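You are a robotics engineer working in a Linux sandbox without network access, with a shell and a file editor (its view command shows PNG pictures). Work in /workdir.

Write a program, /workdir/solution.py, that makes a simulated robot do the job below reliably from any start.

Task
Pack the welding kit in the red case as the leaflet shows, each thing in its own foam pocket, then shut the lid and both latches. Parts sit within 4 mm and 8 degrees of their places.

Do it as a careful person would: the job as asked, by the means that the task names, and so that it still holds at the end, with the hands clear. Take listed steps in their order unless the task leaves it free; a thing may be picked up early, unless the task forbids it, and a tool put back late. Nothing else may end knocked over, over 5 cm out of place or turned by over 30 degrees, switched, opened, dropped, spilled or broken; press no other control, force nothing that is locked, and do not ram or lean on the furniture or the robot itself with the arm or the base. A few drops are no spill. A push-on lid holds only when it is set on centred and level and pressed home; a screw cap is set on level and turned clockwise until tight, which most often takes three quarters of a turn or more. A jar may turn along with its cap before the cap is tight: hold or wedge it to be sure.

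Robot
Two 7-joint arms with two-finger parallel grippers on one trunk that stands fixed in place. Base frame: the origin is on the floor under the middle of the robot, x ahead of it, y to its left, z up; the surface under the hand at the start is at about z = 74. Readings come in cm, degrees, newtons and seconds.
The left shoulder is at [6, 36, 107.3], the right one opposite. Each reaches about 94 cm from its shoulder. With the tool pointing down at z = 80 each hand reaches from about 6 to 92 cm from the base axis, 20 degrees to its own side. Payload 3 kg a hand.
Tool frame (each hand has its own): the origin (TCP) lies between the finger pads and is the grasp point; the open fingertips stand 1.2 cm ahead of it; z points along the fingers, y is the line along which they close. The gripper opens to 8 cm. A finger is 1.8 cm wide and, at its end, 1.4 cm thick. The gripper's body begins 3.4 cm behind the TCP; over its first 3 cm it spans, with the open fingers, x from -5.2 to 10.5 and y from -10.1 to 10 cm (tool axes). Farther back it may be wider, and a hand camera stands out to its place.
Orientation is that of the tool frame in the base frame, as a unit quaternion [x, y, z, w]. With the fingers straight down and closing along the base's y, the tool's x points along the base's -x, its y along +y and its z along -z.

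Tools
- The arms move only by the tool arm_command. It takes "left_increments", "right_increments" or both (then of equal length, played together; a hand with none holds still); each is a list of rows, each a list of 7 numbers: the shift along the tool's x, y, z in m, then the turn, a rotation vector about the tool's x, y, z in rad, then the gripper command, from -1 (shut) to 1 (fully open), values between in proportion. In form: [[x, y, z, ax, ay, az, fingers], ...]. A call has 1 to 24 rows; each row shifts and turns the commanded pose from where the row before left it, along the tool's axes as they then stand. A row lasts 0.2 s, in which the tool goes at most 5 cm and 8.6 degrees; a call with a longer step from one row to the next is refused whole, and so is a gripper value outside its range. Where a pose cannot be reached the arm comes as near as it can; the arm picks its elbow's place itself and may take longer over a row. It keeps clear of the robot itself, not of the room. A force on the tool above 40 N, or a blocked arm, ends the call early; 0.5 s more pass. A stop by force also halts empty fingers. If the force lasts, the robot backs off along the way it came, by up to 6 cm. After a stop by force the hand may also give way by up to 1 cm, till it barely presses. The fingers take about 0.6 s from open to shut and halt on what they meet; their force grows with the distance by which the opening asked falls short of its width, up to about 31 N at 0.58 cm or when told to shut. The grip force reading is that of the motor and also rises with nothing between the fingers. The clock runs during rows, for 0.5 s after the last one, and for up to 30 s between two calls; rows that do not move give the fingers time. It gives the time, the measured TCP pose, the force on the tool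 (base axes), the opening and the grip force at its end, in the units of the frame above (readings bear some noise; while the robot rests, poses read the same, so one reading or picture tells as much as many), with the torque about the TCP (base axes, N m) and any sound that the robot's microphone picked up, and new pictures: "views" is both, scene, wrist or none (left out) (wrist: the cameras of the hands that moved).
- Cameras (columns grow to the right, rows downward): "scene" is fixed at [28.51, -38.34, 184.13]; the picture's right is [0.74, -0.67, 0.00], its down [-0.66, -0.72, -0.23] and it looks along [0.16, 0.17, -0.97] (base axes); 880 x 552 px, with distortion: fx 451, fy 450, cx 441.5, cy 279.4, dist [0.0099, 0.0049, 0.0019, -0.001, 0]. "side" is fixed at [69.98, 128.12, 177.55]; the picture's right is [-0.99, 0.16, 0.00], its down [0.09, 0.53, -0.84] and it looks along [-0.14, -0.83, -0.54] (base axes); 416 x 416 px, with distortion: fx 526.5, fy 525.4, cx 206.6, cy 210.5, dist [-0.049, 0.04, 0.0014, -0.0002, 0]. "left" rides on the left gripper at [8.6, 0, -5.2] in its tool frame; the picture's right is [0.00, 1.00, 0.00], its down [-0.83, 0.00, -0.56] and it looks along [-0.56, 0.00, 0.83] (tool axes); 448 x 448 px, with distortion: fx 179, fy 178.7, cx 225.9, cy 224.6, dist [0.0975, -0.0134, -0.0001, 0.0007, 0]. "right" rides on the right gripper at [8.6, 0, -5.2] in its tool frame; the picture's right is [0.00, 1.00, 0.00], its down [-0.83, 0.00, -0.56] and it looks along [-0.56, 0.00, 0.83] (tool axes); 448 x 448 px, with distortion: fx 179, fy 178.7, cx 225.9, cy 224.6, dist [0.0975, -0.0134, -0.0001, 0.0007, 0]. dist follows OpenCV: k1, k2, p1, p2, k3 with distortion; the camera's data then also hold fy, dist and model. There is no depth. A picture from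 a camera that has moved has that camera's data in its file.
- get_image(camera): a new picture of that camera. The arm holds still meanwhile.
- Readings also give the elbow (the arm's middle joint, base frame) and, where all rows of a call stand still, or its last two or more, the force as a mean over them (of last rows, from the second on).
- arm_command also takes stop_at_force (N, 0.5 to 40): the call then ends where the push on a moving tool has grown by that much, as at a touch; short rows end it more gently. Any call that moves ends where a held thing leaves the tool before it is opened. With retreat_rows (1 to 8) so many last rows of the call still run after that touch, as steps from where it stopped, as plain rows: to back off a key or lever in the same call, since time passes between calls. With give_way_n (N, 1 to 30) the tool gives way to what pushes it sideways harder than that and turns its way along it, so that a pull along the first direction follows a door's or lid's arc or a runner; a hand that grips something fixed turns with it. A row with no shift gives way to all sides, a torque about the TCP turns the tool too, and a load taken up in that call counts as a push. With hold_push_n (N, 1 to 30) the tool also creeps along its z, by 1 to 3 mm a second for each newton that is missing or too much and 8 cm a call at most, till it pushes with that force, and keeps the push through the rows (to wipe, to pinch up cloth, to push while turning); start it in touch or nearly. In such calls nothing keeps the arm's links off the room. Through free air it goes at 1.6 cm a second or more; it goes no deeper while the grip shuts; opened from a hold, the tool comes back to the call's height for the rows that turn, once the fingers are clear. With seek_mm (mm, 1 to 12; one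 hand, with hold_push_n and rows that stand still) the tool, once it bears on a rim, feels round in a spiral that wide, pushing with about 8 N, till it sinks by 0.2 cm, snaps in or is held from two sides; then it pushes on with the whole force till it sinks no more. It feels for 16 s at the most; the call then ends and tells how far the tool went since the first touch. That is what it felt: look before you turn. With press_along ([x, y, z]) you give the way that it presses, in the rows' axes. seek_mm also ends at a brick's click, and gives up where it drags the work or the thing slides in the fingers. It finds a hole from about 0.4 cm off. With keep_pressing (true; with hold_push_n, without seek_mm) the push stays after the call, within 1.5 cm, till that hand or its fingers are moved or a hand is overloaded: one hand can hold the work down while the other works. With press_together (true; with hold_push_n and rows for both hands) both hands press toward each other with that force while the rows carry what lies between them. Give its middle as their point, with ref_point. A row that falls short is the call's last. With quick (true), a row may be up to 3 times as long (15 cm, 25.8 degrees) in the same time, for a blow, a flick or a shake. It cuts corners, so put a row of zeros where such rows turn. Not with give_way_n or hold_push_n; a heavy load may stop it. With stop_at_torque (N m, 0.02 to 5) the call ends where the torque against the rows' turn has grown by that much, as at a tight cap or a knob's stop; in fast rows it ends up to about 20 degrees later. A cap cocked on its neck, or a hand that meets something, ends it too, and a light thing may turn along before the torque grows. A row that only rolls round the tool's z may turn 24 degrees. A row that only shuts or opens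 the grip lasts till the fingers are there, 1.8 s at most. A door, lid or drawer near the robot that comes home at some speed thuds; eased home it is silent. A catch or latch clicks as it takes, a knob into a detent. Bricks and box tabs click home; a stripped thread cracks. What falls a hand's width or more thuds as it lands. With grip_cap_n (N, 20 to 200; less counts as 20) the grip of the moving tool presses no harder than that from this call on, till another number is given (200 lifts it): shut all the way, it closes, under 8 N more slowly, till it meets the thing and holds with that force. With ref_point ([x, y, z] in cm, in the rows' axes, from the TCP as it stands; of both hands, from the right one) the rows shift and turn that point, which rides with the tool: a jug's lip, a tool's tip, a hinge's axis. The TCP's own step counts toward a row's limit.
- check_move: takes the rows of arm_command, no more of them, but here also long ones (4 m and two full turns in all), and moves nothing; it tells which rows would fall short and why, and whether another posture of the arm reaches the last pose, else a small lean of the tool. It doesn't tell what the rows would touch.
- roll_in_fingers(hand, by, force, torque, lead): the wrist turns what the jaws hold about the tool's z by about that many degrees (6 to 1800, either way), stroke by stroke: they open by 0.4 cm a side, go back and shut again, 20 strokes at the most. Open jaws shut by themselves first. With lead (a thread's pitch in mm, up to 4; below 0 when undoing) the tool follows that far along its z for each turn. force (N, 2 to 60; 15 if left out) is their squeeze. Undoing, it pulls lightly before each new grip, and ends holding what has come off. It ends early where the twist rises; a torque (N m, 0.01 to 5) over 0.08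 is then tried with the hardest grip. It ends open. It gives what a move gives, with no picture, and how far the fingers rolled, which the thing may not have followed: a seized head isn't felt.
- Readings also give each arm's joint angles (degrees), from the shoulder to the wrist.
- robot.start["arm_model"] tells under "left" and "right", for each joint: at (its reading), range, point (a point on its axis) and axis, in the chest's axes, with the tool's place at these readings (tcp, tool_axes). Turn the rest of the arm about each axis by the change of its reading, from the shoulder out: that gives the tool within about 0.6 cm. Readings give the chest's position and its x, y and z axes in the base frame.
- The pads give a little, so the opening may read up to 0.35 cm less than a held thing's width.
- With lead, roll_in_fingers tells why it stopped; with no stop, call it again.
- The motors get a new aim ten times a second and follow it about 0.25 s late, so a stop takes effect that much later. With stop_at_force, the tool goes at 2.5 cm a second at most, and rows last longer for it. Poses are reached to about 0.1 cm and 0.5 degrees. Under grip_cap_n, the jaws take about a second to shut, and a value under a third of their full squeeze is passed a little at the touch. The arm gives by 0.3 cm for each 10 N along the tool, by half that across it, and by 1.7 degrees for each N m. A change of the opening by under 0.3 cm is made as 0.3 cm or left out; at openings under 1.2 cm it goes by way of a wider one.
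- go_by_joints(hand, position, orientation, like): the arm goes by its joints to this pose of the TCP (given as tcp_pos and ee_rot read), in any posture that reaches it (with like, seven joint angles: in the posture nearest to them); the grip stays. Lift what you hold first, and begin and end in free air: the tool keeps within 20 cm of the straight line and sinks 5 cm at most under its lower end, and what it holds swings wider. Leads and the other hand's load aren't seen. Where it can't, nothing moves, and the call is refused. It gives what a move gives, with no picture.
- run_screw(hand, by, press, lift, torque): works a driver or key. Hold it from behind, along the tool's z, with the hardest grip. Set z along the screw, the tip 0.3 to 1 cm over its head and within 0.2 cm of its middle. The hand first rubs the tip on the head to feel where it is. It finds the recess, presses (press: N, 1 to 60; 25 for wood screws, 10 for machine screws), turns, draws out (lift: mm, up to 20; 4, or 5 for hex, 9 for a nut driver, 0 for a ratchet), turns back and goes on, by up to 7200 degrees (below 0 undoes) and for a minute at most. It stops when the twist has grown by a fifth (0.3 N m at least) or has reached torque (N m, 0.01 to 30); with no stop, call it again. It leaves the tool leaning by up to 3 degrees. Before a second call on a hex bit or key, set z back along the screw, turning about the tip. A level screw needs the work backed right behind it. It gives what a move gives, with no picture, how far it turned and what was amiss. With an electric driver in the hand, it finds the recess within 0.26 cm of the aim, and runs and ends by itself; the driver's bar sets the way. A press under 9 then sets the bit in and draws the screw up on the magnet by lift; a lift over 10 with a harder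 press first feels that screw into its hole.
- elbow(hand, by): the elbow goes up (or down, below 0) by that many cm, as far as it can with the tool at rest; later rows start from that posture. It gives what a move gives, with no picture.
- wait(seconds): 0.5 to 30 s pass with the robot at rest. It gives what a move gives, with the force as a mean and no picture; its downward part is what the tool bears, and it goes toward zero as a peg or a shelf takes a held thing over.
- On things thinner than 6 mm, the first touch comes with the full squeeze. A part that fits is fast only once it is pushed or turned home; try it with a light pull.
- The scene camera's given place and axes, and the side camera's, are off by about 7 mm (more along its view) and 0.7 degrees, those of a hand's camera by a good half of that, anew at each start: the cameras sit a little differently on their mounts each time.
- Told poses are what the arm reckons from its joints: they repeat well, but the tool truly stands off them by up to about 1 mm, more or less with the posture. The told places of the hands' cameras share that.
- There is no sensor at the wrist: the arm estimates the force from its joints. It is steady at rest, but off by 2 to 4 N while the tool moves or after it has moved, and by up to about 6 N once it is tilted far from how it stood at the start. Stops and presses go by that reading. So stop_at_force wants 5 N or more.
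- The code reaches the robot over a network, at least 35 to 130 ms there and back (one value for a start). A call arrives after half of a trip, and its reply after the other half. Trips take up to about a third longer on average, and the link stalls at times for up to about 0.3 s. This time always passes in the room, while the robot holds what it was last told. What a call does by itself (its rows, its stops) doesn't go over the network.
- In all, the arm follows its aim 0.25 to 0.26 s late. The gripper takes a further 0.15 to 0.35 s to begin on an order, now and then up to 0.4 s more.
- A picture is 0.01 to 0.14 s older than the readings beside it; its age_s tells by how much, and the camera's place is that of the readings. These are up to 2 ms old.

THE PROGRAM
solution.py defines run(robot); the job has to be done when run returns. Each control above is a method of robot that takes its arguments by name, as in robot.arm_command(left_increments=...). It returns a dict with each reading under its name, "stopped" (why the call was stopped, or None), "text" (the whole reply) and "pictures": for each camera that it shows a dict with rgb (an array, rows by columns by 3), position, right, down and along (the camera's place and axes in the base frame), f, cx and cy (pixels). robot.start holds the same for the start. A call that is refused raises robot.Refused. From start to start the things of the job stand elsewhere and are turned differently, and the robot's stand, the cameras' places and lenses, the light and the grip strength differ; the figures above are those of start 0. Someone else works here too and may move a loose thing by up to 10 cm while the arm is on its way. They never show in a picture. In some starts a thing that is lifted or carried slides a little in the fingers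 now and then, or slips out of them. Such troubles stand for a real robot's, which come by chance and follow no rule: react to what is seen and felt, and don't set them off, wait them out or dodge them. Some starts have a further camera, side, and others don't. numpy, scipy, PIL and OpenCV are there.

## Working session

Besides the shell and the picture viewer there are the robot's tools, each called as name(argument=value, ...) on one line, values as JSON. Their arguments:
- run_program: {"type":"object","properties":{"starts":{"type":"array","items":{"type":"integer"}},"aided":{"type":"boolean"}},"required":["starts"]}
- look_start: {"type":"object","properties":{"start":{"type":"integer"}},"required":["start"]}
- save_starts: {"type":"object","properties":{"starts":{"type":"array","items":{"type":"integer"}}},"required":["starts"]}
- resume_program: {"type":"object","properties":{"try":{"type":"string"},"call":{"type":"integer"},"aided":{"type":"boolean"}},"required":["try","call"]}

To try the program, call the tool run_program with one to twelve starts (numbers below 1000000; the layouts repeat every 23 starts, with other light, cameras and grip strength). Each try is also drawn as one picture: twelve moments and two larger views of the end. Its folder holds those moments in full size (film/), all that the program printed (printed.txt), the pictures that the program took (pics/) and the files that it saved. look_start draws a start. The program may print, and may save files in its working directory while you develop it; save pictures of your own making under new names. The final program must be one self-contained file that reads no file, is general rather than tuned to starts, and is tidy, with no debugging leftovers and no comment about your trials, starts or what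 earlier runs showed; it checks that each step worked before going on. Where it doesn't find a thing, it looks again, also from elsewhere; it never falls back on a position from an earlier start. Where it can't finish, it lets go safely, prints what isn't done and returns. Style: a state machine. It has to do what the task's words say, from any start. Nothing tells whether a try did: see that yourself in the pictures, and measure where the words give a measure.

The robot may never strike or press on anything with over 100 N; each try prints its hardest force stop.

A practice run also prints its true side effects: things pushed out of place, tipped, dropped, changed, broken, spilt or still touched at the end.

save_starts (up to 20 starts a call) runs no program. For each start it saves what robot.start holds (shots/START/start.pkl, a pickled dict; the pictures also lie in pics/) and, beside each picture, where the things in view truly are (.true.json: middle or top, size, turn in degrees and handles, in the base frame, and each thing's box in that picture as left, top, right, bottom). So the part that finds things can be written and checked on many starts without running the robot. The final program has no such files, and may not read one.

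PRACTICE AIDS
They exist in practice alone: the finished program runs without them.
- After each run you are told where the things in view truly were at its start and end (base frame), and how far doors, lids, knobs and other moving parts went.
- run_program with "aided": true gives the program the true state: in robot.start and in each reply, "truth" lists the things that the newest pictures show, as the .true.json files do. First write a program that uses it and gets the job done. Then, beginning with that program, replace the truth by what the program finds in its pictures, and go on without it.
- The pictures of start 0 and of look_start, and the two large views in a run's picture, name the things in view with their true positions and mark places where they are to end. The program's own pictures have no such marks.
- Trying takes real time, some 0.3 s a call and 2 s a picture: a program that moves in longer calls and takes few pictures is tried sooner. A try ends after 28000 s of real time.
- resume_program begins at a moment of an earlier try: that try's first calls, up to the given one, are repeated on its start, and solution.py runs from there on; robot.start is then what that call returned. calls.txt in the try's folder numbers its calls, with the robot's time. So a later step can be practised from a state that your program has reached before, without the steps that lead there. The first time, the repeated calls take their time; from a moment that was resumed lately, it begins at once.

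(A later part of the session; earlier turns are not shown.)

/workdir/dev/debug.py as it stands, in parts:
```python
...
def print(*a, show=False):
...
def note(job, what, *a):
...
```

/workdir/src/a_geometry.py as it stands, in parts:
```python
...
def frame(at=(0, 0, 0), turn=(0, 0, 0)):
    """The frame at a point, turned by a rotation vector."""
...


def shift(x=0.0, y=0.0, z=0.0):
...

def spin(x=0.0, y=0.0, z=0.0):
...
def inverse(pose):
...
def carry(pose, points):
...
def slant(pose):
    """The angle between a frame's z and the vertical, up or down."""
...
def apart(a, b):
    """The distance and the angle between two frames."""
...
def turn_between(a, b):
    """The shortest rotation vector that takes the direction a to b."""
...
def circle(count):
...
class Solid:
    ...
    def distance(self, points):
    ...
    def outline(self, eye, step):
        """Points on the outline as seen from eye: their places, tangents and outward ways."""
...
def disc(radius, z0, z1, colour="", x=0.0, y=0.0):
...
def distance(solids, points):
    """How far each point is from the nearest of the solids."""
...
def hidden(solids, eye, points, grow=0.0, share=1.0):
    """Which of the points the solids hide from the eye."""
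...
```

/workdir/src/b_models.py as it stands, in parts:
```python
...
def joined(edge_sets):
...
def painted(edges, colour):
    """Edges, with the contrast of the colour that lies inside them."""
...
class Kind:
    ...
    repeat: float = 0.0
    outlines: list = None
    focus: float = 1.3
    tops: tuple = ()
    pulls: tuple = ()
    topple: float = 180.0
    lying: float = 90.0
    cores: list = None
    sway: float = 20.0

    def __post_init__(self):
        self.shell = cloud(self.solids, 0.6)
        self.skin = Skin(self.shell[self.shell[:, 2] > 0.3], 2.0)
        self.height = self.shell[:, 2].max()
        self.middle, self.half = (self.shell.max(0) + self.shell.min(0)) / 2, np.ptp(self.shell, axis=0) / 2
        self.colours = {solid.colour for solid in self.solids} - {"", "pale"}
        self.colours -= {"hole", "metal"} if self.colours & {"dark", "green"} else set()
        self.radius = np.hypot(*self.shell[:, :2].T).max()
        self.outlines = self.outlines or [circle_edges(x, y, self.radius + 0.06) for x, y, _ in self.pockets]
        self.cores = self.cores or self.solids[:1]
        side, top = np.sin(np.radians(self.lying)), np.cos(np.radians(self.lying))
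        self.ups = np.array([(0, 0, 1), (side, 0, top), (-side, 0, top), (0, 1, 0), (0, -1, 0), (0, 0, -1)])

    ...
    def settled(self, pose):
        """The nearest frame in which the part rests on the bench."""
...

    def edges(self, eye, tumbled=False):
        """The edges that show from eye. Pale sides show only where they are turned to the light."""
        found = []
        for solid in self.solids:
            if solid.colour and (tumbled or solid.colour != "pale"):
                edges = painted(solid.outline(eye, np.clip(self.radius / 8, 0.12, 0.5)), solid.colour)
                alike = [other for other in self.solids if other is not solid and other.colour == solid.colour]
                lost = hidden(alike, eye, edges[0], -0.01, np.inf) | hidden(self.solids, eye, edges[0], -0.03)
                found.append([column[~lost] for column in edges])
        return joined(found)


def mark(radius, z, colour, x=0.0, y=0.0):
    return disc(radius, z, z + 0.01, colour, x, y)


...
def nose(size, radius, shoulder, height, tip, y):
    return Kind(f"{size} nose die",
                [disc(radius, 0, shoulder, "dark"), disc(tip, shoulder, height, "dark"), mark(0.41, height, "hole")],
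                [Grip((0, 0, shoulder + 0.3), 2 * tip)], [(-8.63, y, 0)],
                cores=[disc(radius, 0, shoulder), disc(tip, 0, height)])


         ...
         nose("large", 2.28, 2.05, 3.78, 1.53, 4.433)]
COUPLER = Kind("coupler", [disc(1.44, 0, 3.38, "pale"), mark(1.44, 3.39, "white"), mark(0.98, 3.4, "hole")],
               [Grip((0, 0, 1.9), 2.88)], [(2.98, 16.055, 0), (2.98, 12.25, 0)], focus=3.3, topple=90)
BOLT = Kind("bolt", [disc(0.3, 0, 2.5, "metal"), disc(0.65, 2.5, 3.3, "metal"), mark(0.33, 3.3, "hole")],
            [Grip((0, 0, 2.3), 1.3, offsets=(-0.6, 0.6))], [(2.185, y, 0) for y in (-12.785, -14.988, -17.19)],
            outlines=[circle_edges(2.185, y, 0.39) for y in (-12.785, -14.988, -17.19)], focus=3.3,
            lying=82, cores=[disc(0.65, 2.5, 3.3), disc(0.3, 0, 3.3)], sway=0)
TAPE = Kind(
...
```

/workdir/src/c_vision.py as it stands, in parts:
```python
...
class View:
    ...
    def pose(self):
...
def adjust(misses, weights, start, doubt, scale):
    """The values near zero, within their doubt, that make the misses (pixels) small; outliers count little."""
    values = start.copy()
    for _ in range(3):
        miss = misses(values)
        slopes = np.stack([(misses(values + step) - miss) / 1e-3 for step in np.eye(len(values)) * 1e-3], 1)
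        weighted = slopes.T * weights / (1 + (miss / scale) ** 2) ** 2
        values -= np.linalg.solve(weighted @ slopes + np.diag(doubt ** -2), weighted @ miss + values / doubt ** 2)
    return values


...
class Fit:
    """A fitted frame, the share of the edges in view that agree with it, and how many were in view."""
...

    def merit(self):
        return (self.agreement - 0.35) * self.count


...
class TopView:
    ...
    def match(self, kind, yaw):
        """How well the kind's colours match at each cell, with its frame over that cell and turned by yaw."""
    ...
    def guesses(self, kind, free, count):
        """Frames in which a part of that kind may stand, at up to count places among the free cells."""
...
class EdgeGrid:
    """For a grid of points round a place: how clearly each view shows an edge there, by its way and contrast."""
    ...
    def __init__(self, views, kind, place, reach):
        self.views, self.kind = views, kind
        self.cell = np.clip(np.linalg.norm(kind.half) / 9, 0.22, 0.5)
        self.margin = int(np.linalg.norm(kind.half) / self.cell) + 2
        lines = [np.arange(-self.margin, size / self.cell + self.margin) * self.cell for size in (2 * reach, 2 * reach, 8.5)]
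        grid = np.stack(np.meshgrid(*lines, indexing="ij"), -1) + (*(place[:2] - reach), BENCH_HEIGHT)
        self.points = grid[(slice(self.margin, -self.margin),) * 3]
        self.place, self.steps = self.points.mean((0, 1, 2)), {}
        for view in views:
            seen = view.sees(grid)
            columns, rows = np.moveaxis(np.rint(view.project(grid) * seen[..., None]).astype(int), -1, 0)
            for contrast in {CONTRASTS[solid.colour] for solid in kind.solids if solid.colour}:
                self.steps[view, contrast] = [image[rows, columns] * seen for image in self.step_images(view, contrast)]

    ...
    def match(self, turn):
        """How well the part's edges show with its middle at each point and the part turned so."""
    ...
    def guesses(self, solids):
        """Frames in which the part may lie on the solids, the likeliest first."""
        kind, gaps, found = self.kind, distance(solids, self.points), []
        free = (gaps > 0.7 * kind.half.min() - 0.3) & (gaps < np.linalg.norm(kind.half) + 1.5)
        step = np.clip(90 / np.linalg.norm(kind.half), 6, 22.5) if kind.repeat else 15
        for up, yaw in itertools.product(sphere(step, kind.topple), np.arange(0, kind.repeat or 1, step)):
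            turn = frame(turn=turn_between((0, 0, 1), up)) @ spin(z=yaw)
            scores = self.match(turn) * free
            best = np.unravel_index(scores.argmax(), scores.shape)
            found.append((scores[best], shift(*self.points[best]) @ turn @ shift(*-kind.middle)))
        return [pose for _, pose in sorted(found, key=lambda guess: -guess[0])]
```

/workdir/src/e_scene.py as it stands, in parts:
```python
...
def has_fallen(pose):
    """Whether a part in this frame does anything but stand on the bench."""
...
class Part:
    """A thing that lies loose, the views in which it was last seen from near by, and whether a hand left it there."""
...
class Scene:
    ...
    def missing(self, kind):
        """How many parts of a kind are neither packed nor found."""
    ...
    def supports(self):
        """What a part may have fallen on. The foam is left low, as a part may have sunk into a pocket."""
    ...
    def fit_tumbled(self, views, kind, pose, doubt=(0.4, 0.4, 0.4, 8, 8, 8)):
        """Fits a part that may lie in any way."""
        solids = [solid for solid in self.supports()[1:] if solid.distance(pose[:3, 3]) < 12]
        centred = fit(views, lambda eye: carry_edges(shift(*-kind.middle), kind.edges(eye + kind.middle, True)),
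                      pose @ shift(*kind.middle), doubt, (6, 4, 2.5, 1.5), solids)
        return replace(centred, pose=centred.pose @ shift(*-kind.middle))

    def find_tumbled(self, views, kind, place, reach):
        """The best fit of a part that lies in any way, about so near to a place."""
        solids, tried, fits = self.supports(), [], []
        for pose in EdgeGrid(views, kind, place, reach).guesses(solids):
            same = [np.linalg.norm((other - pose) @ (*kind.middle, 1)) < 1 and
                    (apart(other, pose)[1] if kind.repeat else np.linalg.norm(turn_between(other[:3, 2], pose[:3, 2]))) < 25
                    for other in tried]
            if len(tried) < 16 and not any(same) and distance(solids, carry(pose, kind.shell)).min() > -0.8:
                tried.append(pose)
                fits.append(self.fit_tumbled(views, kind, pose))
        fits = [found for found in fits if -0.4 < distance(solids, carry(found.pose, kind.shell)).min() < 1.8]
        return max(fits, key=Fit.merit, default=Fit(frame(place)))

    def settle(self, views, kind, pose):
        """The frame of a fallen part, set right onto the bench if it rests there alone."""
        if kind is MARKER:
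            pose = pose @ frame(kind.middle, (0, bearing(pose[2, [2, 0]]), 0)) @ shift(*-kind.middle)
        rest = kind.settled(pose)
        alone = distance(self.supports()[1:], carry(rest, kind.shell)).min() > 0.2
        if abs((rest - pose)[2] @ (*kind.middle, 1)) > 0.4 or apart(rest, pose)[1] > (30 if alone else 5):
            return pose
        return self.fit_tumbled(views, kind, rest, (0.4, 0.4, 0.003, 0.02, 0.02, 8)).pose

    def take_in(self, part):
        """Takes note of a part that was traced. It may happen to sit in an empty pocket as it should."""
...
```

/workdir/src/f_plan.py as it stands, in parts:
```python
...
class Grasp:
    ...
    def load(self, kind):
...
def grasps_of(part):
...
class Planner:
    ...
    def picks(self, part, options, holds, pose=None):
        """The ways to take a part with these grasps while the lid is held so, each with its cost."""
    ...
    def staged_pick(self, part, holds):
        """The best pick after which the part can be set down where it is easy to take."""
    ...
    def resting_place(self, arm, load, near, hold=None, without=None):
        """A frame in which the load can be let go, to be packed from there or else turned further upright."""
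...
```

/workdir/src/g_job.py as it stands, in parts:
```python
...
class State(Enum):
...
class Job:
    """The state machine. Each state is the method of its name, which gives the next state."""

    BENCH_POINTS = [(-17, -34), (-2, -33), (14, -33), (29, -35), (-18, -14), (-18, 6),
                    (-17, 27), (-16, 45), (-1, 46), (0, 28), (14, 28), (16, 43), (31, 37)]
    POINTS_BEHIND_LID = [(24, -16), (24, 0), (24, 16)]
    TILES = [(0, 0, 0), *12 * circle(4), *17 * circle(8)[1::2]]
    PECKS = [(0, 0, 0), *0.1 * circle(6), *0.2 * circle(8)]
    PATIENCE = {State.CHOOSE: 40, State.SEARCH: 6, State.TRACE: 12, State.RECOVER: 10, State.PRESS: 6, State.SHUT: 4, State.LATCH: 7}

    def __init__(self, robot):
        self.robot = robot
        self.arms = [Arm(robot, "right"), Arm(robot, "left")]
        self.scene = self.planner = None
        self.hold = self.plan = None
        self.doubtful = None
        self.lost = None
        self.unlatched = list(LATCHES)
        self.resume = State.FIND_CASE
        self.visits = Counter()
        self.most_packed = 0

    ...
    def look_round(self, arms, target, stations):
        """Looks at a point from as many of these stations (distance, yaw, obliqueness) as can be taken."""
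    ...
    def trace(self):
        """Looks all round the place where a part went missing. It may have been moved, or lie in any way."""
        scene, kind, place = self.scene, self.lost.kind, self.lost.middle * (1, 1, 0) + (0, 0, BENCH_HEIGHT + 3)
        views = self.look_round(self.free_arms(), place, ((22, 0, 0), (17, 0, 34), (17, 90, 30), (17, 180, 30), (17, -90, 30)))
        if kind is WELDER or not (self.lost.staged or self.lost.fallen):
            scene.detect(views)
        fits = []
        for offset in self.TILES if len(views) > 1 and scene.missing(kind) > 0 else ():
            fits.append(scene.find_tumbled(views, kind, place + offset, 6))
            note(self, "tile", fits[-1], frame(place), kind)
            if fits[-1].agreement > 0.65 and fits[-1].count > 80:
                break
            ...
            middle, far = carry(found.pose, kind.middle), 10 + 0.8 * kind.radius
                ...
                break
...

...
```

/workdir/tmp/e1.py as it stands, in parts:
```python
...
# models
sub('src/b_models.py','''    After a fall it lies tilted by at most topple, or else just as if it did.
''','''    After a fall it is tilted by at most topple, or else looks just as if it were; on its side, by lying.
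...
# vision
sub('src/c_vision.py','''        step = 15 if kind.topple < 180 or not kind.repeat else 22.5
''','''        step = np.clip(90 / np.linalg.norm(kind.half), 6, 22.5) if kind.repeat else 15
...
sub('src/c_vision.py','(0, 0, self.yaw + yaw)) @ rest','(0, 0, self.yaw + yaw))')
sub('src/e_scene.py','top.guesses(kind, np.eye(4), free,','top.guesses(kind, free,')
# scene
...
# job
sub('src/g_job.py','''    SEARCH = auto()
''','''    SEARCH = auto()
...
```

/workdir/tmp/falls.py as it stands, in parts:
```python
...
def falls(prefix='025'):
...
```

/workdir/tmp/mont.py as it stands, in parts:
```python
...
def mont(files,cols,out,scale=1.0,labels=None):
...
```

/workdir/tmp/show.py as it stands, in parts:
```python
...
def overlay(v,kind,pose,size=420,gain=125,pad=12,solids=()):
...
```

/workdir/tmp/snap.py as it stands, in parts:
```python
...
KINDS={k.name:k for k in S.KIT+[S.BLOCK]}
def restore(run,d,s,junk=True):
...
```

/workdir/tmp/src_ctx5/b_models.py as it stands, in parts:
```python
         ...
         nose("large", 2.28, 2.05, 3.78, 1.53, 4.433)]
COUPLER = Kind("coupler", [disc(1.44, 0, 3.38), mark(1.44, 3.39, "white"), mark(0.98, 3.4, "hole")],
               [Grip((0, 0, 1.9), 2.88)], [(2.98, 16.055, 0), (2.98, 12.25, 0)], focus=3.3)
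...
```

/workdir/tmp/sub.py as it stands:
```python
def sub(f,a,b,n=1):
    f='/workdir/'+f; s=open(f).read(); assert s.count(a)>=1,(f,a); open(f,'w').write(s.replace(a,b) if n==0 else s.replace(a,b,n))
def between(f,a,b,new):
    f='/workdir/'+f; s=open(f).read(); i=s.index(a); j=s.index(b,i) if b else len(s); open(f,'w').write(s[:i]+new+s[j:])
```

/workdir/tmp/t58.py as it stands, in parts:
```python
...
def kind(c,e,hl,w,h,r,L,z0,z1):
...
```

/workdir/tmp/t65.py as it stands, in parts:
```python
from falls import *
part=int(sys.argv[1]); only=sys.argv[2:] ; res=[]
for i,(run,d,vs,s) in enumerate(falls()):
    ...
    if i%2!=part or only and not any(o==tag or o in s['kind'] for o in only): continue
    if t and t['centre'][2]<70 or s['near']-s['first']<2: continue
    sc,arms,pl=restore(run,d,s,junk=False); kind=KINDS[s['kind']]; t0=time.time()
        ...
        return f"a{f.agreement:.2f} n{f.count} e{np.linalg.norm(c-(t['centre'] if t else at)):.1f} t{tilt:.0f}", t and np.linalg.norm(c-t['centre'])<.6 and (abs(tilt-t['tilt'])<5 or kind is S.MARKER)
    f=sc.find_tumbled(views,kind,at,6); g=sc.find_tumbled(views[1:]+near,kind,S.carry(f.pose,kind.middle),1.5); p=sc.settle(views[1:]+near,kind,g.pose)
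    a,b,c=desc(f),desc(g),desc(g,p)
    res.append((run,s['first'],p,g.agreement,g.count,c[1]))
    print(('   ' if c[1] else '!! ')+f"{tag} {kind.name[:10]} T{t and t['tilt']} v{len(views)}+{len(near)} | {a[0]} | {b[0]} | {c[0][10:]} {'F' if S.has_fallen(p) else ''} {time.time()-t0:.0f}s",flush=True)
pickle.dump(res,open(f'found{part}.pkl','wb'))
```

View /workdir/tmp/a.png

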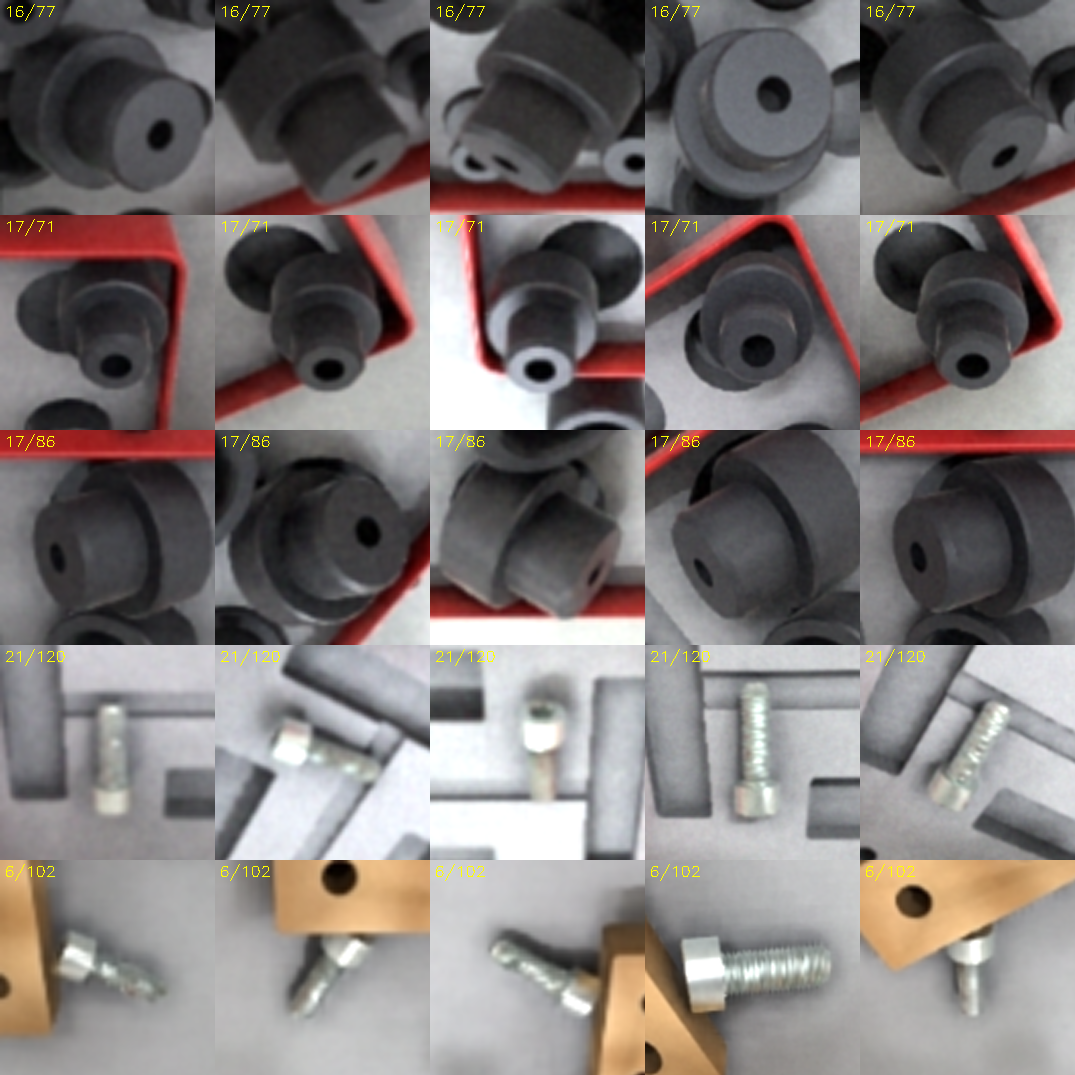

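```bash
cd /workdir/tmp && cat > t67.py <<'E'
from falls import *
tags=sys.argv[1:]; ims=[];lab=[]
for run,d,vs,s in falls():
    tag=f"{run[9:]}/{s['first']}"
    if tag in tags:
        t=s['thing']; sc,arms,pl=restore(run,d,s,junk=False); kind=KINDS[s['kind']]
        views=vs[s['first']:s['near']]; near=vs[s['near']:s['last']]
        fs=[sc.fit_tumbled(views+near,kind,S.frame(t['centre'],(0,0,az))@S.spin(y=t['tilt'])@S.shift(*-kind.middle),(.1,.1,.1,3,3,8)) for az in range(0,360,15)]
        b=max(fs,key=S.Fit.merit); f=sc.fit_tumbled(views,kind,b.pose); mid=S.carry(b.pose,kind.middle)
        g=S.EdgeGrid(views,kind,s['at'],6); turn=b.pose.copy(); turn[:3,3]=0; m=g.match(turn); near_=np.linalg.norm(g.points-mid,axis=-1)<.5
        gs=g.guesses(sc.supports()); rk=[k for k,p in enumerate(gs) if np.linalg.norm(S.carry(p,kind.middle)-mid)<.8 and p[:3,2]@b.pose[:3,2]>.93]
        print(tag,f"best a{b.agreement:.2f} n{b.count} far a{f.agreement:.2f} n{f.count} grid true {m[near_].max():.1f} max {m.max():.1f} rank {rk[:3]} gap {S.distance(sc.supports(),S.carry(b.pose,kind.shell)).min():.2f} midgap {S.distance(sc.supports(),mid[None])[0]:.2f}")
        for v in [views[1],views[3]]+near: ims.append(overlay(v,kind,b.pose,230,170)); lab.append(tag)
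mont(ims,4,'a.png',labels=lab)
E
python t67.py 17/86 16/77 17/71 21/120 6/102
```

```text
16/77 best a0.49 n600 far a0.48 n429 grid true 24.0 max 35.4 rank [] gap 0.23 midgap 2.08
17/71 best a0.49 n523 far a0.47 n369 grid true 26.7 max 37.9 rank [103] gap -0.05 midgap 1.74
17/86 best a0.64 n601 far a0.60 n426 grid true 29.5 max 32.1 rank [] gap -0.10 midgap 2.69
21/120 best a0.64 n711 far a0.61 n525 grid true 22.3 max 22.9 rank [28, 35, 42] gap 1.45 midgap 2.02
6/102 best a0.56 n582 far a0.50 n413 grid true 19.8 max 19.8 rank [7, 23, 28] gap -0.23 midgap 0.40
```

View /workdir/tmp/a.png

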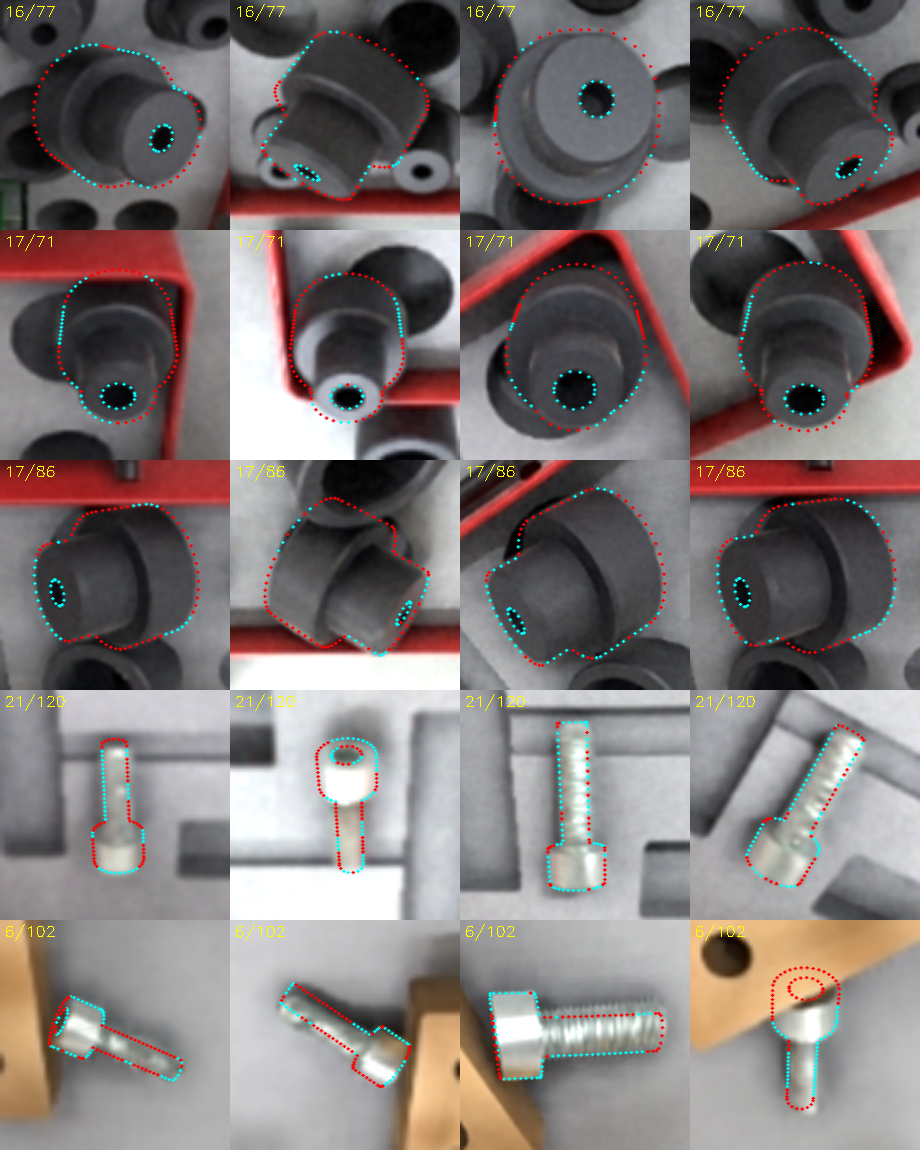

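```bash
cd /workdir/tmp && cat > e2.py <<'E'
from sub import *
between('src/b_models.py','    def edges(self, eye, tumbled','def mark(','''    def edges(self, eye, tumbled=False):
        """The edges that show from eye; for a part that has tumbled, the faint ones too."""
        found = []
        for solid in self.solids + list(self.faint) * tumbled:
            if solid.colour:
                edges = painted(solid.outline(eye, np.clip(self.radius / 8, 0.12, 0.5)), solid.colour)
                alike = [other for other in self.solids if other is not solid and other.colour == solid.colour]
                lost = hidden(alike, eye, edges[0], -0.01, np.inf) | hidden(self.solids, eye, edges[0], -0.03)
                found.append([column[~lost] for column in edges])
        return joined(found)


''')
sub('src/b_models.py','''    sway: float = 20.0
''','''    sway: float = 20.0
    faint: tuple = ()
''')
sub('src/b_models.py','''- {"", "pale"}''','''- {""}''')
sub('src/b_models.py','''disc(1.44, 0, 3.38, "pale"), mark''','''disc(1.44, 0, 3.38), mark''')
sub('src/b_models.py','''focus=3.3, topple=90)''','''focus=3.3, topple=90,
               faint=(disc(1.44, 0, 3.38, "pale"),))''')
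sub('src/b_models.py','''disc(tip, 0, height)])''','''disc(tip, 0, height)],
                faint=(mark(radius - 0.05, shoulder, "metal"), mark(tip - 0.05, height, "metal")))''')
sub('src/b_models.py','[disc(0.3, 0, 2.5, "metal")','[disc(0.33, 0, 2.5, "metal")')
sub('src/c_vision.py','for solid in kind.solids if solid.colour}','for solid in (*kind.solids, *kind.faint) if solid.colour}')
sub('src/c_vision.py','''            best = np.unravel_index(scores.argmax(), scores.shape)
            found.append((scores[best], shift(*self.points[best]) @ turn @ shift(*-kind.middle)))
''','''            for _ in range(3):
                best = np.unravel_index(scores.argmax(), scores.shape)
                found.append((scores[best], shift(*self.points[best]) @ turn @ shift(*-kind.middle)))
                scores[tuple(slice(max(0, k - 6), k + 7) for k in best)] = 0
''')
between('src/e_scene.py','            same = [np.linalg','        fits = [found for','''            near = [other for other in tried if np.linalg.norm((other - pose) @ (*kind.middle, 1)) < 1.2]
            angles = [apart(other, pose)[1] if kind.repeat else np.linalg.norm(turn_between(other[:3, 2], pose[:3, 2]))
                      for other in near]
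            if len(near) < 5 and min(angles, default=180) > 25 and distance(solids, carry(pose, kind.shell)).min() > -0.8:
                tried.append(pose)
                fits.append(self.fit_tumbled(views, kind, pose))
            if len(tried) > 4 * reach + 4:
                break
''')
E
python e2.py && cd .. && ./build.sh dev/debug.py && cd tmp && (OMP_NUM_THREADS=1 python t65.py 0 nose bolt > o0.txt 2>&1 & OMP_NUM_THREADS=1 python t65.py 1 nose bolt > o1.txt 2>&1; wait; cat o0.txt o1.txt)
```

```text
   1/68 small nose T36 v5+2 | a0.70 n822 e0.0 t36 | a0.71 n979 e0.1 t36 |  e0.1 t36 F 18s
   1/119 bolt T0 v5+2 | a0.69 n426 e0.2 t2 | a0.64 n526 e0.2 t2 |  e0.2 t2 F 18s
   11/75 medium nos T0 v5+2 | a0.81 n761 e0.1 t0 | a0.78 n927 e0.1 t0 |  e0.0 t0  16s
!! 17/86 large nose T55 v5+2 | a0.52 n800 e0.1 t51 | a0.38 n412 e1.1 t169 |  e1.1 t169 F 16s
   17/111 bolt T0 v5+2 | a0.77 n461 e0.1 t2 | a0.76 n561 e0.1 t2 |  e0.1 t0  15s
   17/131 bolt T0 v5+2 | a0.75 n457 e0.1 t2 | a0.69 n562 e0.2 t2 |  e0.1 t0  16s
   18/64 medium nos T0 v5+2 | a0.80 n784 e0.0 t1 | a0.80 n933 e0.1 t0 |  e0.0 t0  15s
   18/122 bolt T0 v5+2 | a0.81 n456 e0.1 t3 | a0.80 n535 e0.1 t3 |  e0.1 t0  16s
   2/98 bolt T0 v5+2 | a0.74 n455 e0.1 t3 | a0.74 n533 e0.1 t3 |  e0.1 t0  16s
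!! 21/120 bolt T80 v5+2 | a0.48 n444 e8.3 t104 | a0.39 n215 e9.4 t136 |  e9.4 t136 F 15s
   21/141 bolt T0 v5+2 | a0.85 n434 e0.0 t1 | a0.81 n552 e0.0 t0 |  e0.0 t0 F 15s
   4/68 small nose T70 v5+2 | a0.70 n754 e0.0 t70 | a0.68 n907 e0.0 t69 |  e0.0 t69 F 16s
   4/103 bolt T110 v5+2 | a0.72 n459 e0.1 t114 | a0.69 n539 e0.1 t114 |  e0.1 t114 F 15s
   4/123 bolt T83 v5+2 | a0.43 n471 e0.5 t108 | a0.55 n602 e0.1 t83 |  e0.0 t82 F 14s
   6/92 bolt T82 v5+2 | a0.62 n514 e0.1 t81 | a0.65 n607 e0.0 t82 |  e0.0 t82 F 15s
   9/69 large nose T0 v5+2 | a0.79 n762 e0.1 t1 | a0.77 n924 e0.1 t0 |  e0.1 t0  15s
   1/109 bolt T82 v5+2 | a0.61 n456 e0.1 t85 | a0.58 n502 e0.1 t81 |  e0.1 t82 F 17s
   1/129 bolt T82 v5+2 | a0.59 n436 e0.1 t81 | a0.60 n520 e0.1 t82 |  e0.1 t82 F 17s
   11/85 large nose T0 v5+2 | a0.82 n757 e0.1 t1 | a0.76 n923 e0.1 t1 |  e0.1 t0  17s
   16/77 large nose T33 v5+2 | a0.47 n792 e0.2 t35 | a0.53 n947 e0.2 t33 |  e0.2 t33 F 17s
!! 17/71 small nose T0 v5+2 | a0.44 n751 e0.5 t18 | a0.46 n825 e0.3 t12 |  e0.3 t12 F 17s
   17/121 bolt T0 v5+2 | a0.67 n459 e0.1 t1 | a0.68 n568 e0.1 t1 |  e0.1 t0  16s
   18/74 large nose T0 v5+2 | a0.80 n766 e0.1 t2 | a0.76 n934 e0.1 t1 |  e0.1 t0  16s
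   2/63 small nose T0 v5+2 | a0.74 n794 e0.0 t1 | a0.68 n952 e0.0 t1 |  e0.1 t0  17s
   21/90 large nose T0 v5+2 | a0.70 n759 e0.0 t1 | a0.65 n921 e0.0 t1 |  e0.0 t0  16s
   21/131 bolt T0 v5+2 | a0.78 n453 e0.1 t0 | a0.76 n546 e0.0 t1 |  e0.1 t0  16s
   4/78 medium nos T180 v5+2 | a0.74 n317 e0.0 t179 | a0.74 n454 e0.1 t179 |  e0.0 t180 F 14s
   4/113 bolt T78 v5+2 | a0.69 n428 e0.1 t73 | a0.67 n523 e0.1 t74 |  e0.1 t74 F 16s
!! 6/102 bolt T83 v5+2 | a0.42 n465 e9.9 t86 | a0.42 n548 e10.1 t88 |  e9.9 t82 F 15s
!! 9/99 bolt T83 v5+2 | a0.70 n148 e7.1 t82 | a0.69 n97 e7.1 t84 | e7.1 t84 F 16s
```

```bash
cd /workdir/tmp && cat > e3.py <<'E'
from sub import *
sub('src/e_scene.py','doubt, (6, 4, 2.5, 1.5), solids)\n        return replace(centred','doubt, np.geomspace(min(1.5 * kind.size, 9), 1.5, 4), solids)\n        return replace(centred')
sub('src/b_models.py','''        self.colours = {''','''        self.size = np.linalg.norm(self.half)
        self.colours = {''')
sub('src/c_vision.py','np.linalg.norm(kind.half)','kind.size',0)
between('src/e_scene.py','    def find_tumbled(','        for pose in EdgeGrid','''    def find_tumbled(self, views, kind, place, reach):
        """The fits of a part that lies in any way, about so near to a place."""
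        solids, tried, fits = self.supports(), [], []
''')
between('src/e_scene.py','        fits = [found for found in fits if -0.4','    def settle(','''        return [found for found in fits if -0.4 < distance(solids, carry(found.pose, kind.shell)).min() < 1.8]

''')
sub('src/e_scene.py','len(near) < 5 and','len(near) < 20 / reach and')
sub('src/c_vision.py','''    def merit(self):
        return (self.agreement - 0.35) * self.count
''','''    def merit(self, bar=0.3):
        return (self.agreement - bar) * self.count
''')
between('src/g_job.py','        fits = []\n        for offset in self.TILES','        self.lost = None\n        return State.CHOOSE\n\n    def inspect','''        best, best_views = Fit(self.lost.pose), views
        for guess in scene.suspects(views, kind, place) if len(views) > 1 and scene.missing(kind) > 0 else ():
            middle, far = carry(guess.pose, kind.middle), 10 + 0.8 * kind.radius
            near = views[1:] + self.look_round([views[-1].arm], middle, ((far, -40, 10), (far, 50, 30), (far, 170, 30)))
            found = max(scene.find_tumbled(near, kind, middle, 1.5) + [scene.fit_tumbled(near, kind, guess.pose)], key=Fit.merit)
            note(self, "guess", guess, frame(place), kind)
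            note(self, "traced", found, frame(place), kind)
            if found.merit() > best.merit():
                best, best_views = found, near
            if best.agreement > 0.55 and best.count > 200:
                break
        if best.agreement > 0.44 and best.count > 100:
            scene.take_in(Part(kind, scene.settle(best_views, kind, best.pose), best_views))
''')
sub('src/g_job.py','''    TILES = [(0, 0, 0), *12 * circle(4), *17 * circle(8)[1::2]]
''','')
sub('src/e_scene.py','''    def settle(''','''    def suspects(self, views, kind, place):
        """The likeliest fits of a part that has fallen at a place, then those farther round it."""
        def off(found):
            return np.hypot(*(carry(found.pose, kind.middle) - place)[:2])

        for tiles in ([(0, 0, 0)], [*12 * circle(4), *17 * circle(8)[1::2]]):
            fits = [found for tile in tiles for found in self.find_tumbled(views, kind, place + tile, 6)]
            fits = sorted((found for found in fits if found.agreement > 0.35), key=lambda found: found.merit(0.2 + 0.012 * off(found)))
            for _ in range(3):
                if fits:
                    yield fits[-1]
                    fits = [found for found in fits if np.linalg.norm((found.pose - fits[-1].pose) @ (*kind.middle, 1)) > 2]

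    def settle(''')
E
python e3.py && cd .. && ./build.sh dev/debug.py && cd tmp && python - <<'E'
from sub import *
between('tmp/t65.py','    f=sc.find_tumbled','    a,b,c','''    f=next(sc.suspects(views,kind,at)); nv=views[1:]+near; g=max(sc.find_tumbled(nv,kind,S.carry(f.pose,kind.middle),1.5)+[sc.fit_tumbled(nv,kind,f.pose)],key=S.Fit.merit); p=sc.settle(nv,kind,g.pose)
''')
sub('tmp/t65.py',"('   ' if c[1] else '!! ')","('   ' if c[1] and g.agreement>.56 else '?  ' if c[1] else '!! ')")
sub('tmp/t65.py',"if t and t['centre'][2]<70 or","if kind_skip(s) or t and t['centre'][2]<70 or")
sub('tmp/t65.py',"part=int","kind_skip=lambda s:s['kind']=='welder' or tag=='9/189'\npart=int")
E
(OMP_NUM_THREADS=1 python t65.py 0 > o0.txt 2>&1 & OMP_NUM_THREADS=1 python t65.py 1 > o1.txt 2>&1; wait; cat o0.txt o1.txt | grep -v '^   ')
```

```text
Still running in the background as job /tmp/bash_jobs.1000/c71ce890e486 (pid 9106).
```

```bash
cat /tmp/bash_jobs.1000/c71ce890e486/stdout /tmp/bash_jobs.1000/c71ce890e486/stderr; cat /workdir/tmp/o[01].txt | wc -l
```

```text
!! 11/165 key TNone v5+2 | a0.84 n436 e7.4 t0 | a0.85 n560 e7.4 t0 |  e7.4 t0  34s
?  16/57 large cup  T0 v5+2 | a0.54 n516 e0.1 t1 | a0.52 n655 e0.1 t1 |  e0.1 t1 F 12s
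?  17/86 large nose T55 v5+2 | a0.51 n802 e0.1 t51 | a0.52 n914 e0.2 t52 |  e0.2 t52 F 18s
!! 18/168 key TNone v5+2 | a0.89 n463 e7.7 t0 | a0.89 n559 e7.7 t0 |  e7.7 t0  34s
!! 21/120 bolt T80 v5+2 | a0.48 n503 e1.2 t79 | a0.49 n607 e1.1 t84 |  e1.1 t84 F 18s
?  4/123 bolt T83 v5+2 | a0.43 n435 e0.7 t114 | a0.50 n584 e0.2 t96 |  e0.1 t82 F 16s
?  16/77 large nose T33 v5+2 | a0.45 n791 e0.3 t36 | a0.54 n948 e0.1 t34 |  e0.1 t34 F 18s
!! 17/71 small nose T0 v5+2 | a0.43 n754 e0.5 t18 | a0.41 n891 e0.4 t16 |  e0.4 t16 F 18s
!! 4/165 key TNone v5+2 | a0.87 n469 e6.1 t21 | a0.87 n566 e6.1 t21 |  e6.1 t21 F 36s
!! 6/102 bolt T83 v5+2 | a0.42 n473 e9.2 t83 | a0.43 n553 e9.2 t83 |  e9.1 t82 F 16s
!! 6/160 key TNone v5+2 | a0.75 n434 e7.4 t1 | a0.81 n522 e7.5 t2 |  e7.4 t0  36s
!! 9/99 bolt T83 v5+2 | a0.49 n247 e4.4 t93 | a0.45 n317 e4.4 t89 |  e4.4 t89 F 18s
84
```

```bash
cd /workdir/tmp && cat > t67.py <<'E'
from falls import *
tags=sys.argv[1:]; ims=[];lab=[]
for run,d,vs,s in falls():
    tag=f"{run[9:]}/{s['first']}"
    if tag in tags:
        t=s['thing']; sc,arms,pl=restore(run,d,s,junk=False); kind=KINDS[s['kind']]
        views=vs[s['first']:s['near']]; near=vs[s['near']:s['last']]
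        fs=[sc.fit_tumbled(views+near,kind,S.frame(t['centre'],(0,0,az))@S.spin(y=t['tilt'])@S.shift(*-kind.middle),(.1,.1,.1,3,3,8)) for az in range(0,360,10)]
        b=max(fs,key=S.Fit.merit); f=sc.fit_tumbled(views,kind,b.pose); mid=S.carry(b.pose,kind.middle)
        g=S.EdgeGrid(views,kind,s['at'],6); turn=b.pose.copy(); turn[:3,3]=0; m=g.match(turn); near_=np.linalg.norm(g.points-mid,axis=-1)<.5
        gs=g.guesses(sc.supports()); rk=[k for k,p in enumerate(gs) if np.linalg.norm(S.carry(p,kind.middle)-mid)<.8 and p[:3,2]@b.pose[:3,2]>.93]
        print(tag,f"best a{b.agreement:.2f} n{b.count} far a{f.agreement:.2f} n{f.count} near {sc.fit_tumbled(near,kind,b.pose).agreement:.2f} grid true {m[near_].max():.1f} max {m.max():.1f} rank {rk[:3]} off {np.hypot(*(mid-s['at'])[:2]):.1f}")
        sus=list(itertools.islice(sc.suspects(views,kind,s['at']),3)); print([(round(x.agreement,2),x.count,(S.carry(x.pose,kind.middle)-mid).round(1)) for x in sus])
        for v in [views[0],views[1],views[3],near[0]]: ims.append(overlay(v,kind,b.pose,200,150)); lab.append(tag)
        ims.append(overlay(views[1],kind,sus[0].pose,200,150,30)); lab.append('sus')
mont(ims,5,'a.png',labels=lab)
E
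python t67.py 21/120 6/102 9/99 4/123
```

```text
21/120 best a0.60 n708 far a0.62 n520 near 0.74 grid true 21.9 max 22.9 rank [49, 80, 259] off 1.6
[(np.float64(0.48), 503, array([ 0.1, -1. , -0.5])), (np.float64(0.5), 428, array([-6.3,  5.3, -0.7])), (np.float64(0.41), 524, array([ 1.3,  3.3, -0.5]))]
4/123 best a0.61 n717 far a0.59 n517 near 0.74 grid true 22.3 max 22.6 rank [0, 3, 5] off 2.2
[(np.float64(0.43), 435, array([0.2, 0.2, 0.7])), (np.float64(0.39), 470, array([-4.2, -2. , -0.5])), (np.float64(0.43), 471, array([-4.3, -5.4, -0.6]))]
6/102 best a0.61 n602 far a0.60 n436 near 0.63 grid true 19.7 max 19.7 rank [11, 41, 43] off 1.9
[(np.float64(0.42), 473, array([ 5.2,  7.5, -0. ])), (np.float64(0.4), 355, array([-0.3, -0. ,  0.6])), (np.float64(0.42), 380, array([7.9, 7. , 0.9]))]
9/99 best a0.56 n688 far a0.56 n506 near 0.73 grid true 19.9 max 19.9 rank [32, 34, 51] off 2.3
[(np.float64(0.49), 247, array([ 3.4, -1.7,  2.3])), (np.float64(0.47), 189, array([4.4, 1.7, 1.6])), (np.float64(0.42), 254, array([4.5, 5. , 2.3]))]
```

View /workdir/tmp/a.png

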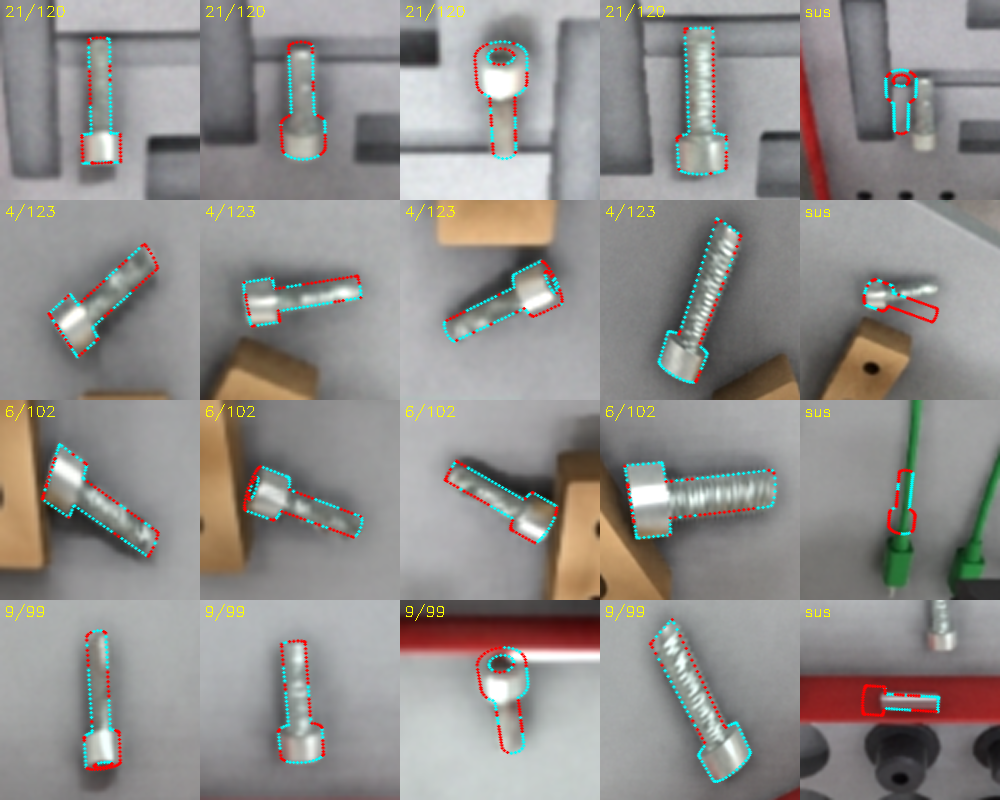

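```bash
cd /workdir/tmp && python - <<'E'
from sub import *
sub('src/b_models.py','disc(0.3, 0, 3.3)], sway=0)','disc(0.3, 0, 3.3)], sway=0,\n            faint=(disc(0.33, 0, 2.5, "pale"), disc(0.65, 2.5, 3.3, "pale")))')
sub('src/e_scene.py','len(near) < 20 / reach and min(angles, default=180) > 25','len(near) < 36 / reach and min(angles, default=180) > 13')
sub('src/e_scene.py','len(tried) > 4 * reach + 4','len(tried) > 5 * reach + 10')
E
cd .. && ./build.sh dev/debug.py && cd tmp && (OMP_NUM_THREADS=1 python t65.py 0 bolt 17/86 > o0.txt 2>&1 & OMP_NUM_THREADS=1 python t65.py 1 bolt 17/71 16/77 > o1.txt 2>&1; wait; cat o0.txt o1.txt)
```

```text
   1/119 bolt T0 v5+2 | a0.66 n786 e0.2 t2 | a0.63 n984 e0.2 t2 |  e0.2 t2 F 28s
?  17/86 large nose T55 v5+2 | a0.51 n802 e0.1 t51 | a0.52 n914 e0.2 t52 |  e0.2 t52 F 21s
   17/111 bolt T0 v5+2 | a0.75 n851 e0.1 t2 | a0.73 n1042 e0.1 t2 | 2 e0.1 t0  25s
   17/131 bolt T0 v5+2 | a0.74 n839 e0.1 t2 | a0.72 n1052 e0.1 t2 | 2 e0.1 t0  23s
   18/122 bolt T0 v5+2 | a0.76 n840 e0.1 t3 | a0.75 n993 e0.1 t3 |  e0.1 t0  25s
   2/98 bolt T0 v5+2 | a0.69 n841 e0.1 t3 | a0.69 n994 e0.1 t3 |  e0.1 t0  26s
   21/120 bolt T80 v5+2 | a0.61 n1034 e0.1 t80 | a0.63 n1190 e0.1 t80 | 0 e0.1 t80 F 26s
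   21/141 bolt T0 v5+2 | a0.81 n837 e0.0 t1 | a0.78 n1032 e0.0 t0 | 2 e0.0 t0 F 26s
   4/103 bolt T110 v5+2 | a0.69 n959 e0.1 t113 | a0.64 n1155 e0.1 t113 | 5 e0.1 t113 F 26s
   4/123 bolt T83 v5+2 | a0.58 n1015 e0.1 t79 | a0.62 n1196 e0.1 t80 | 6 e0.0 t82 F 23s
   6/92 bolt T82 v5+2 | a0.67 n1006 e0.0 t83 | a0.67 n1195 e0.0 t82 | 5 e0.0 t82 F 24s
   1/109 bolt T82 v5+2 | a0.64 n925 e0.1 t84 | a0.57 n1008 e0.1 t81 | 8 e0.1 t82 F 27s
   1/129 bolt T82 v5+2 | a0.65 n855 e0.1 t84 | a0.64 n1021 e0.1 t85 | 1 e0.1 t85 F 29s
?  16/77 large nose T33 v5+2 | a0.51 n790 e0.1 t34 | a0.54 n945 e0.1 t34 |  e0.1 t34 F 22s
?  17/71 small nose T0 v5+2 | a0.52 n720 e0.1 t3 | a0.54 n863 e0.1 t3 |  e0.1 t3 F 21s
   17/121 bolt T0 v5+2 | a0.62 n848 e0.1 t2 | a0.64 n1054 e0.1 t2 | 4 e0.1 t0  23s
   21/131 bolt T0 v5+2 | a0.74 n830 e0.1 t0 | a0.70 n1065 e0.1 t5 | 5 e0.1 t0  25s
   4/113 bolt T78 v5+2 | a0.70 n781 e0.1 t75 | a0.70 n982 e0.1 t76 |  e0.1 t76 F 27s
   6/102 bolt T83 v5+2 | a0.61 n904 e0.1 t83 | a0.60 n996 e0.1 t79 |  e0.1 t82 F 24s
   9/99 bolt T83 v5+2 | a0.55 n990 e0.1 t87 | a0.60 n1161 e0.1 t83 | 1 e0.1 t82 F 26s
```

```bash
cd /workdir/tmp && python - <<'E'
from sub import *
sub('tmp/t65.py',"or tag=='9/189'","or tag=='9/189' or (t and t['tilt']<3 and t['foot_top_z'][0]<74.3)")
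sub('src/g_job.py','best.agreement > 0.55 and','best.agreement > 0.5 and')
E
cat > t68.py <<'E'
from falls import *
part=int(sys.argv[1]); only=sys.argv[2:]
F={(r[0],r[1]):r for p in (0,1) for r in pickle.load(open(f'found{p}.pkl','rb'))}
def tl(p): return np.degrees(np.arccos(np.clip(p[2,2],-1,1)))
k=0
for run,d,vs,s in falls():
    tag=f"{run[9:]}/{s['first']}"; r=F.get((run,s['first']))
    if not r or not S.has_fallen(r[2]): continue
    k+=1
    if k%2!=part or only and not any(o==tag or o in s['kind'] for o in only): continue
    sc,arms,pl=restore(run,d,s,junk=False); kind=KINDS[s['kind']]; t0=time.time(); pose=r[2]
    sc.take_in(S.Part(kind,pose)); line=f"{tag} {kind.name[:10]} {S.carry(S.inverse(sc.case),S.carry(pose,kind.middle)).round().astype(int)}"
    if not sc.loose or sc.loose[-1].pose is not pose: print(line,'seated'); continue
    p=sc.loose[-1]
    for step in range(4):
        line+=f" t{tl(p.pose):.0f}"
        if not p.fallen: break
        pick=pl.staged_pick(p,[None])
        if not pick:
            g=S.grasps_of(p); line='!! '+line+f" NONE g{len(g)} p{len(pl.picks(p,g,[None]))}"; break
        at=p.pose@pick.grasp.before; load=pick.grasp.load(kind); sc.loose.remove(p)
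        spot=pl.resting_place(pick.arm,load,p.pose); to=spot@pick.grasp.after
        line+=f" [{pick.arm.side[0]} c{pick.grasp.cost:.0f} sl{S.slant(at):.0f}>{S.slant(to):.0f} al{S.apart(pick.grasp.before,pick.grasp.after)[1]*bool(kind.repeat):.0f} sw{S.apart(spot,kind.settled(spot))[1]:.0f}]"
        p=S.Part(kind,kind.settled(spot)); sc.loose.append(p)
    print(line,f"{time.time()-t0:.0f}s",flush=True)
E
(OMP_NUM_THREADS=1 python t65.py 0 > o0.txt 2>&1 & OMP_NUM_THREADS=1 python t65.py 1 > o1.txt 2>&1; wait; cat o0.txt o1.txt | grep -v '^   ')
```

```text
!! 11/165 key TNone v5+2 | a0.84 n436 e7.4 t0 | a0.85 n560 e7.4 t0 |  e7.4 t0  36s
?  16/57 large cup  T0 v5+2 | a0.54 n516 e0.1 t1 | a0.53 n654 e0.1 t1 |  e0.1 t1 F 14s
?  17/86 large nose T55 v5+2 | a0.51 n802 e0.1 t51 | a0.52 n914 e0.2 t52 |  e0.2 t52 F 21s
!! 18/168 key TNone v5+2 | a0.89 n463 e7.7 t0 | a0.89 n559 e7.7 t0 |  e7.7 t0  37s
?  16/77 large nose T33 v5+2 | a0.51 n790 e0.1 t34 | a0.54 n945 e0.1 t34 |  e0.1 t34 F 21s
?  17/71 small nose T0 v5+2 | a0.52 n720 e0.1 t3 | a0.54 n863 e0.1 t3 |  e0.1 t3 F 20s
!! 4/165 key TNone v5+2 | a0.86 n469 e6.1 t21 | a0.87 n566 e6.1 t21 |  e6.1 t21 F 35s
!! 6/160 key TNone v5+2 | a0.75 n434 e7.4 t1 | a0.81 n522 e7.5 t2 |  e7.4 t0  37s
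```

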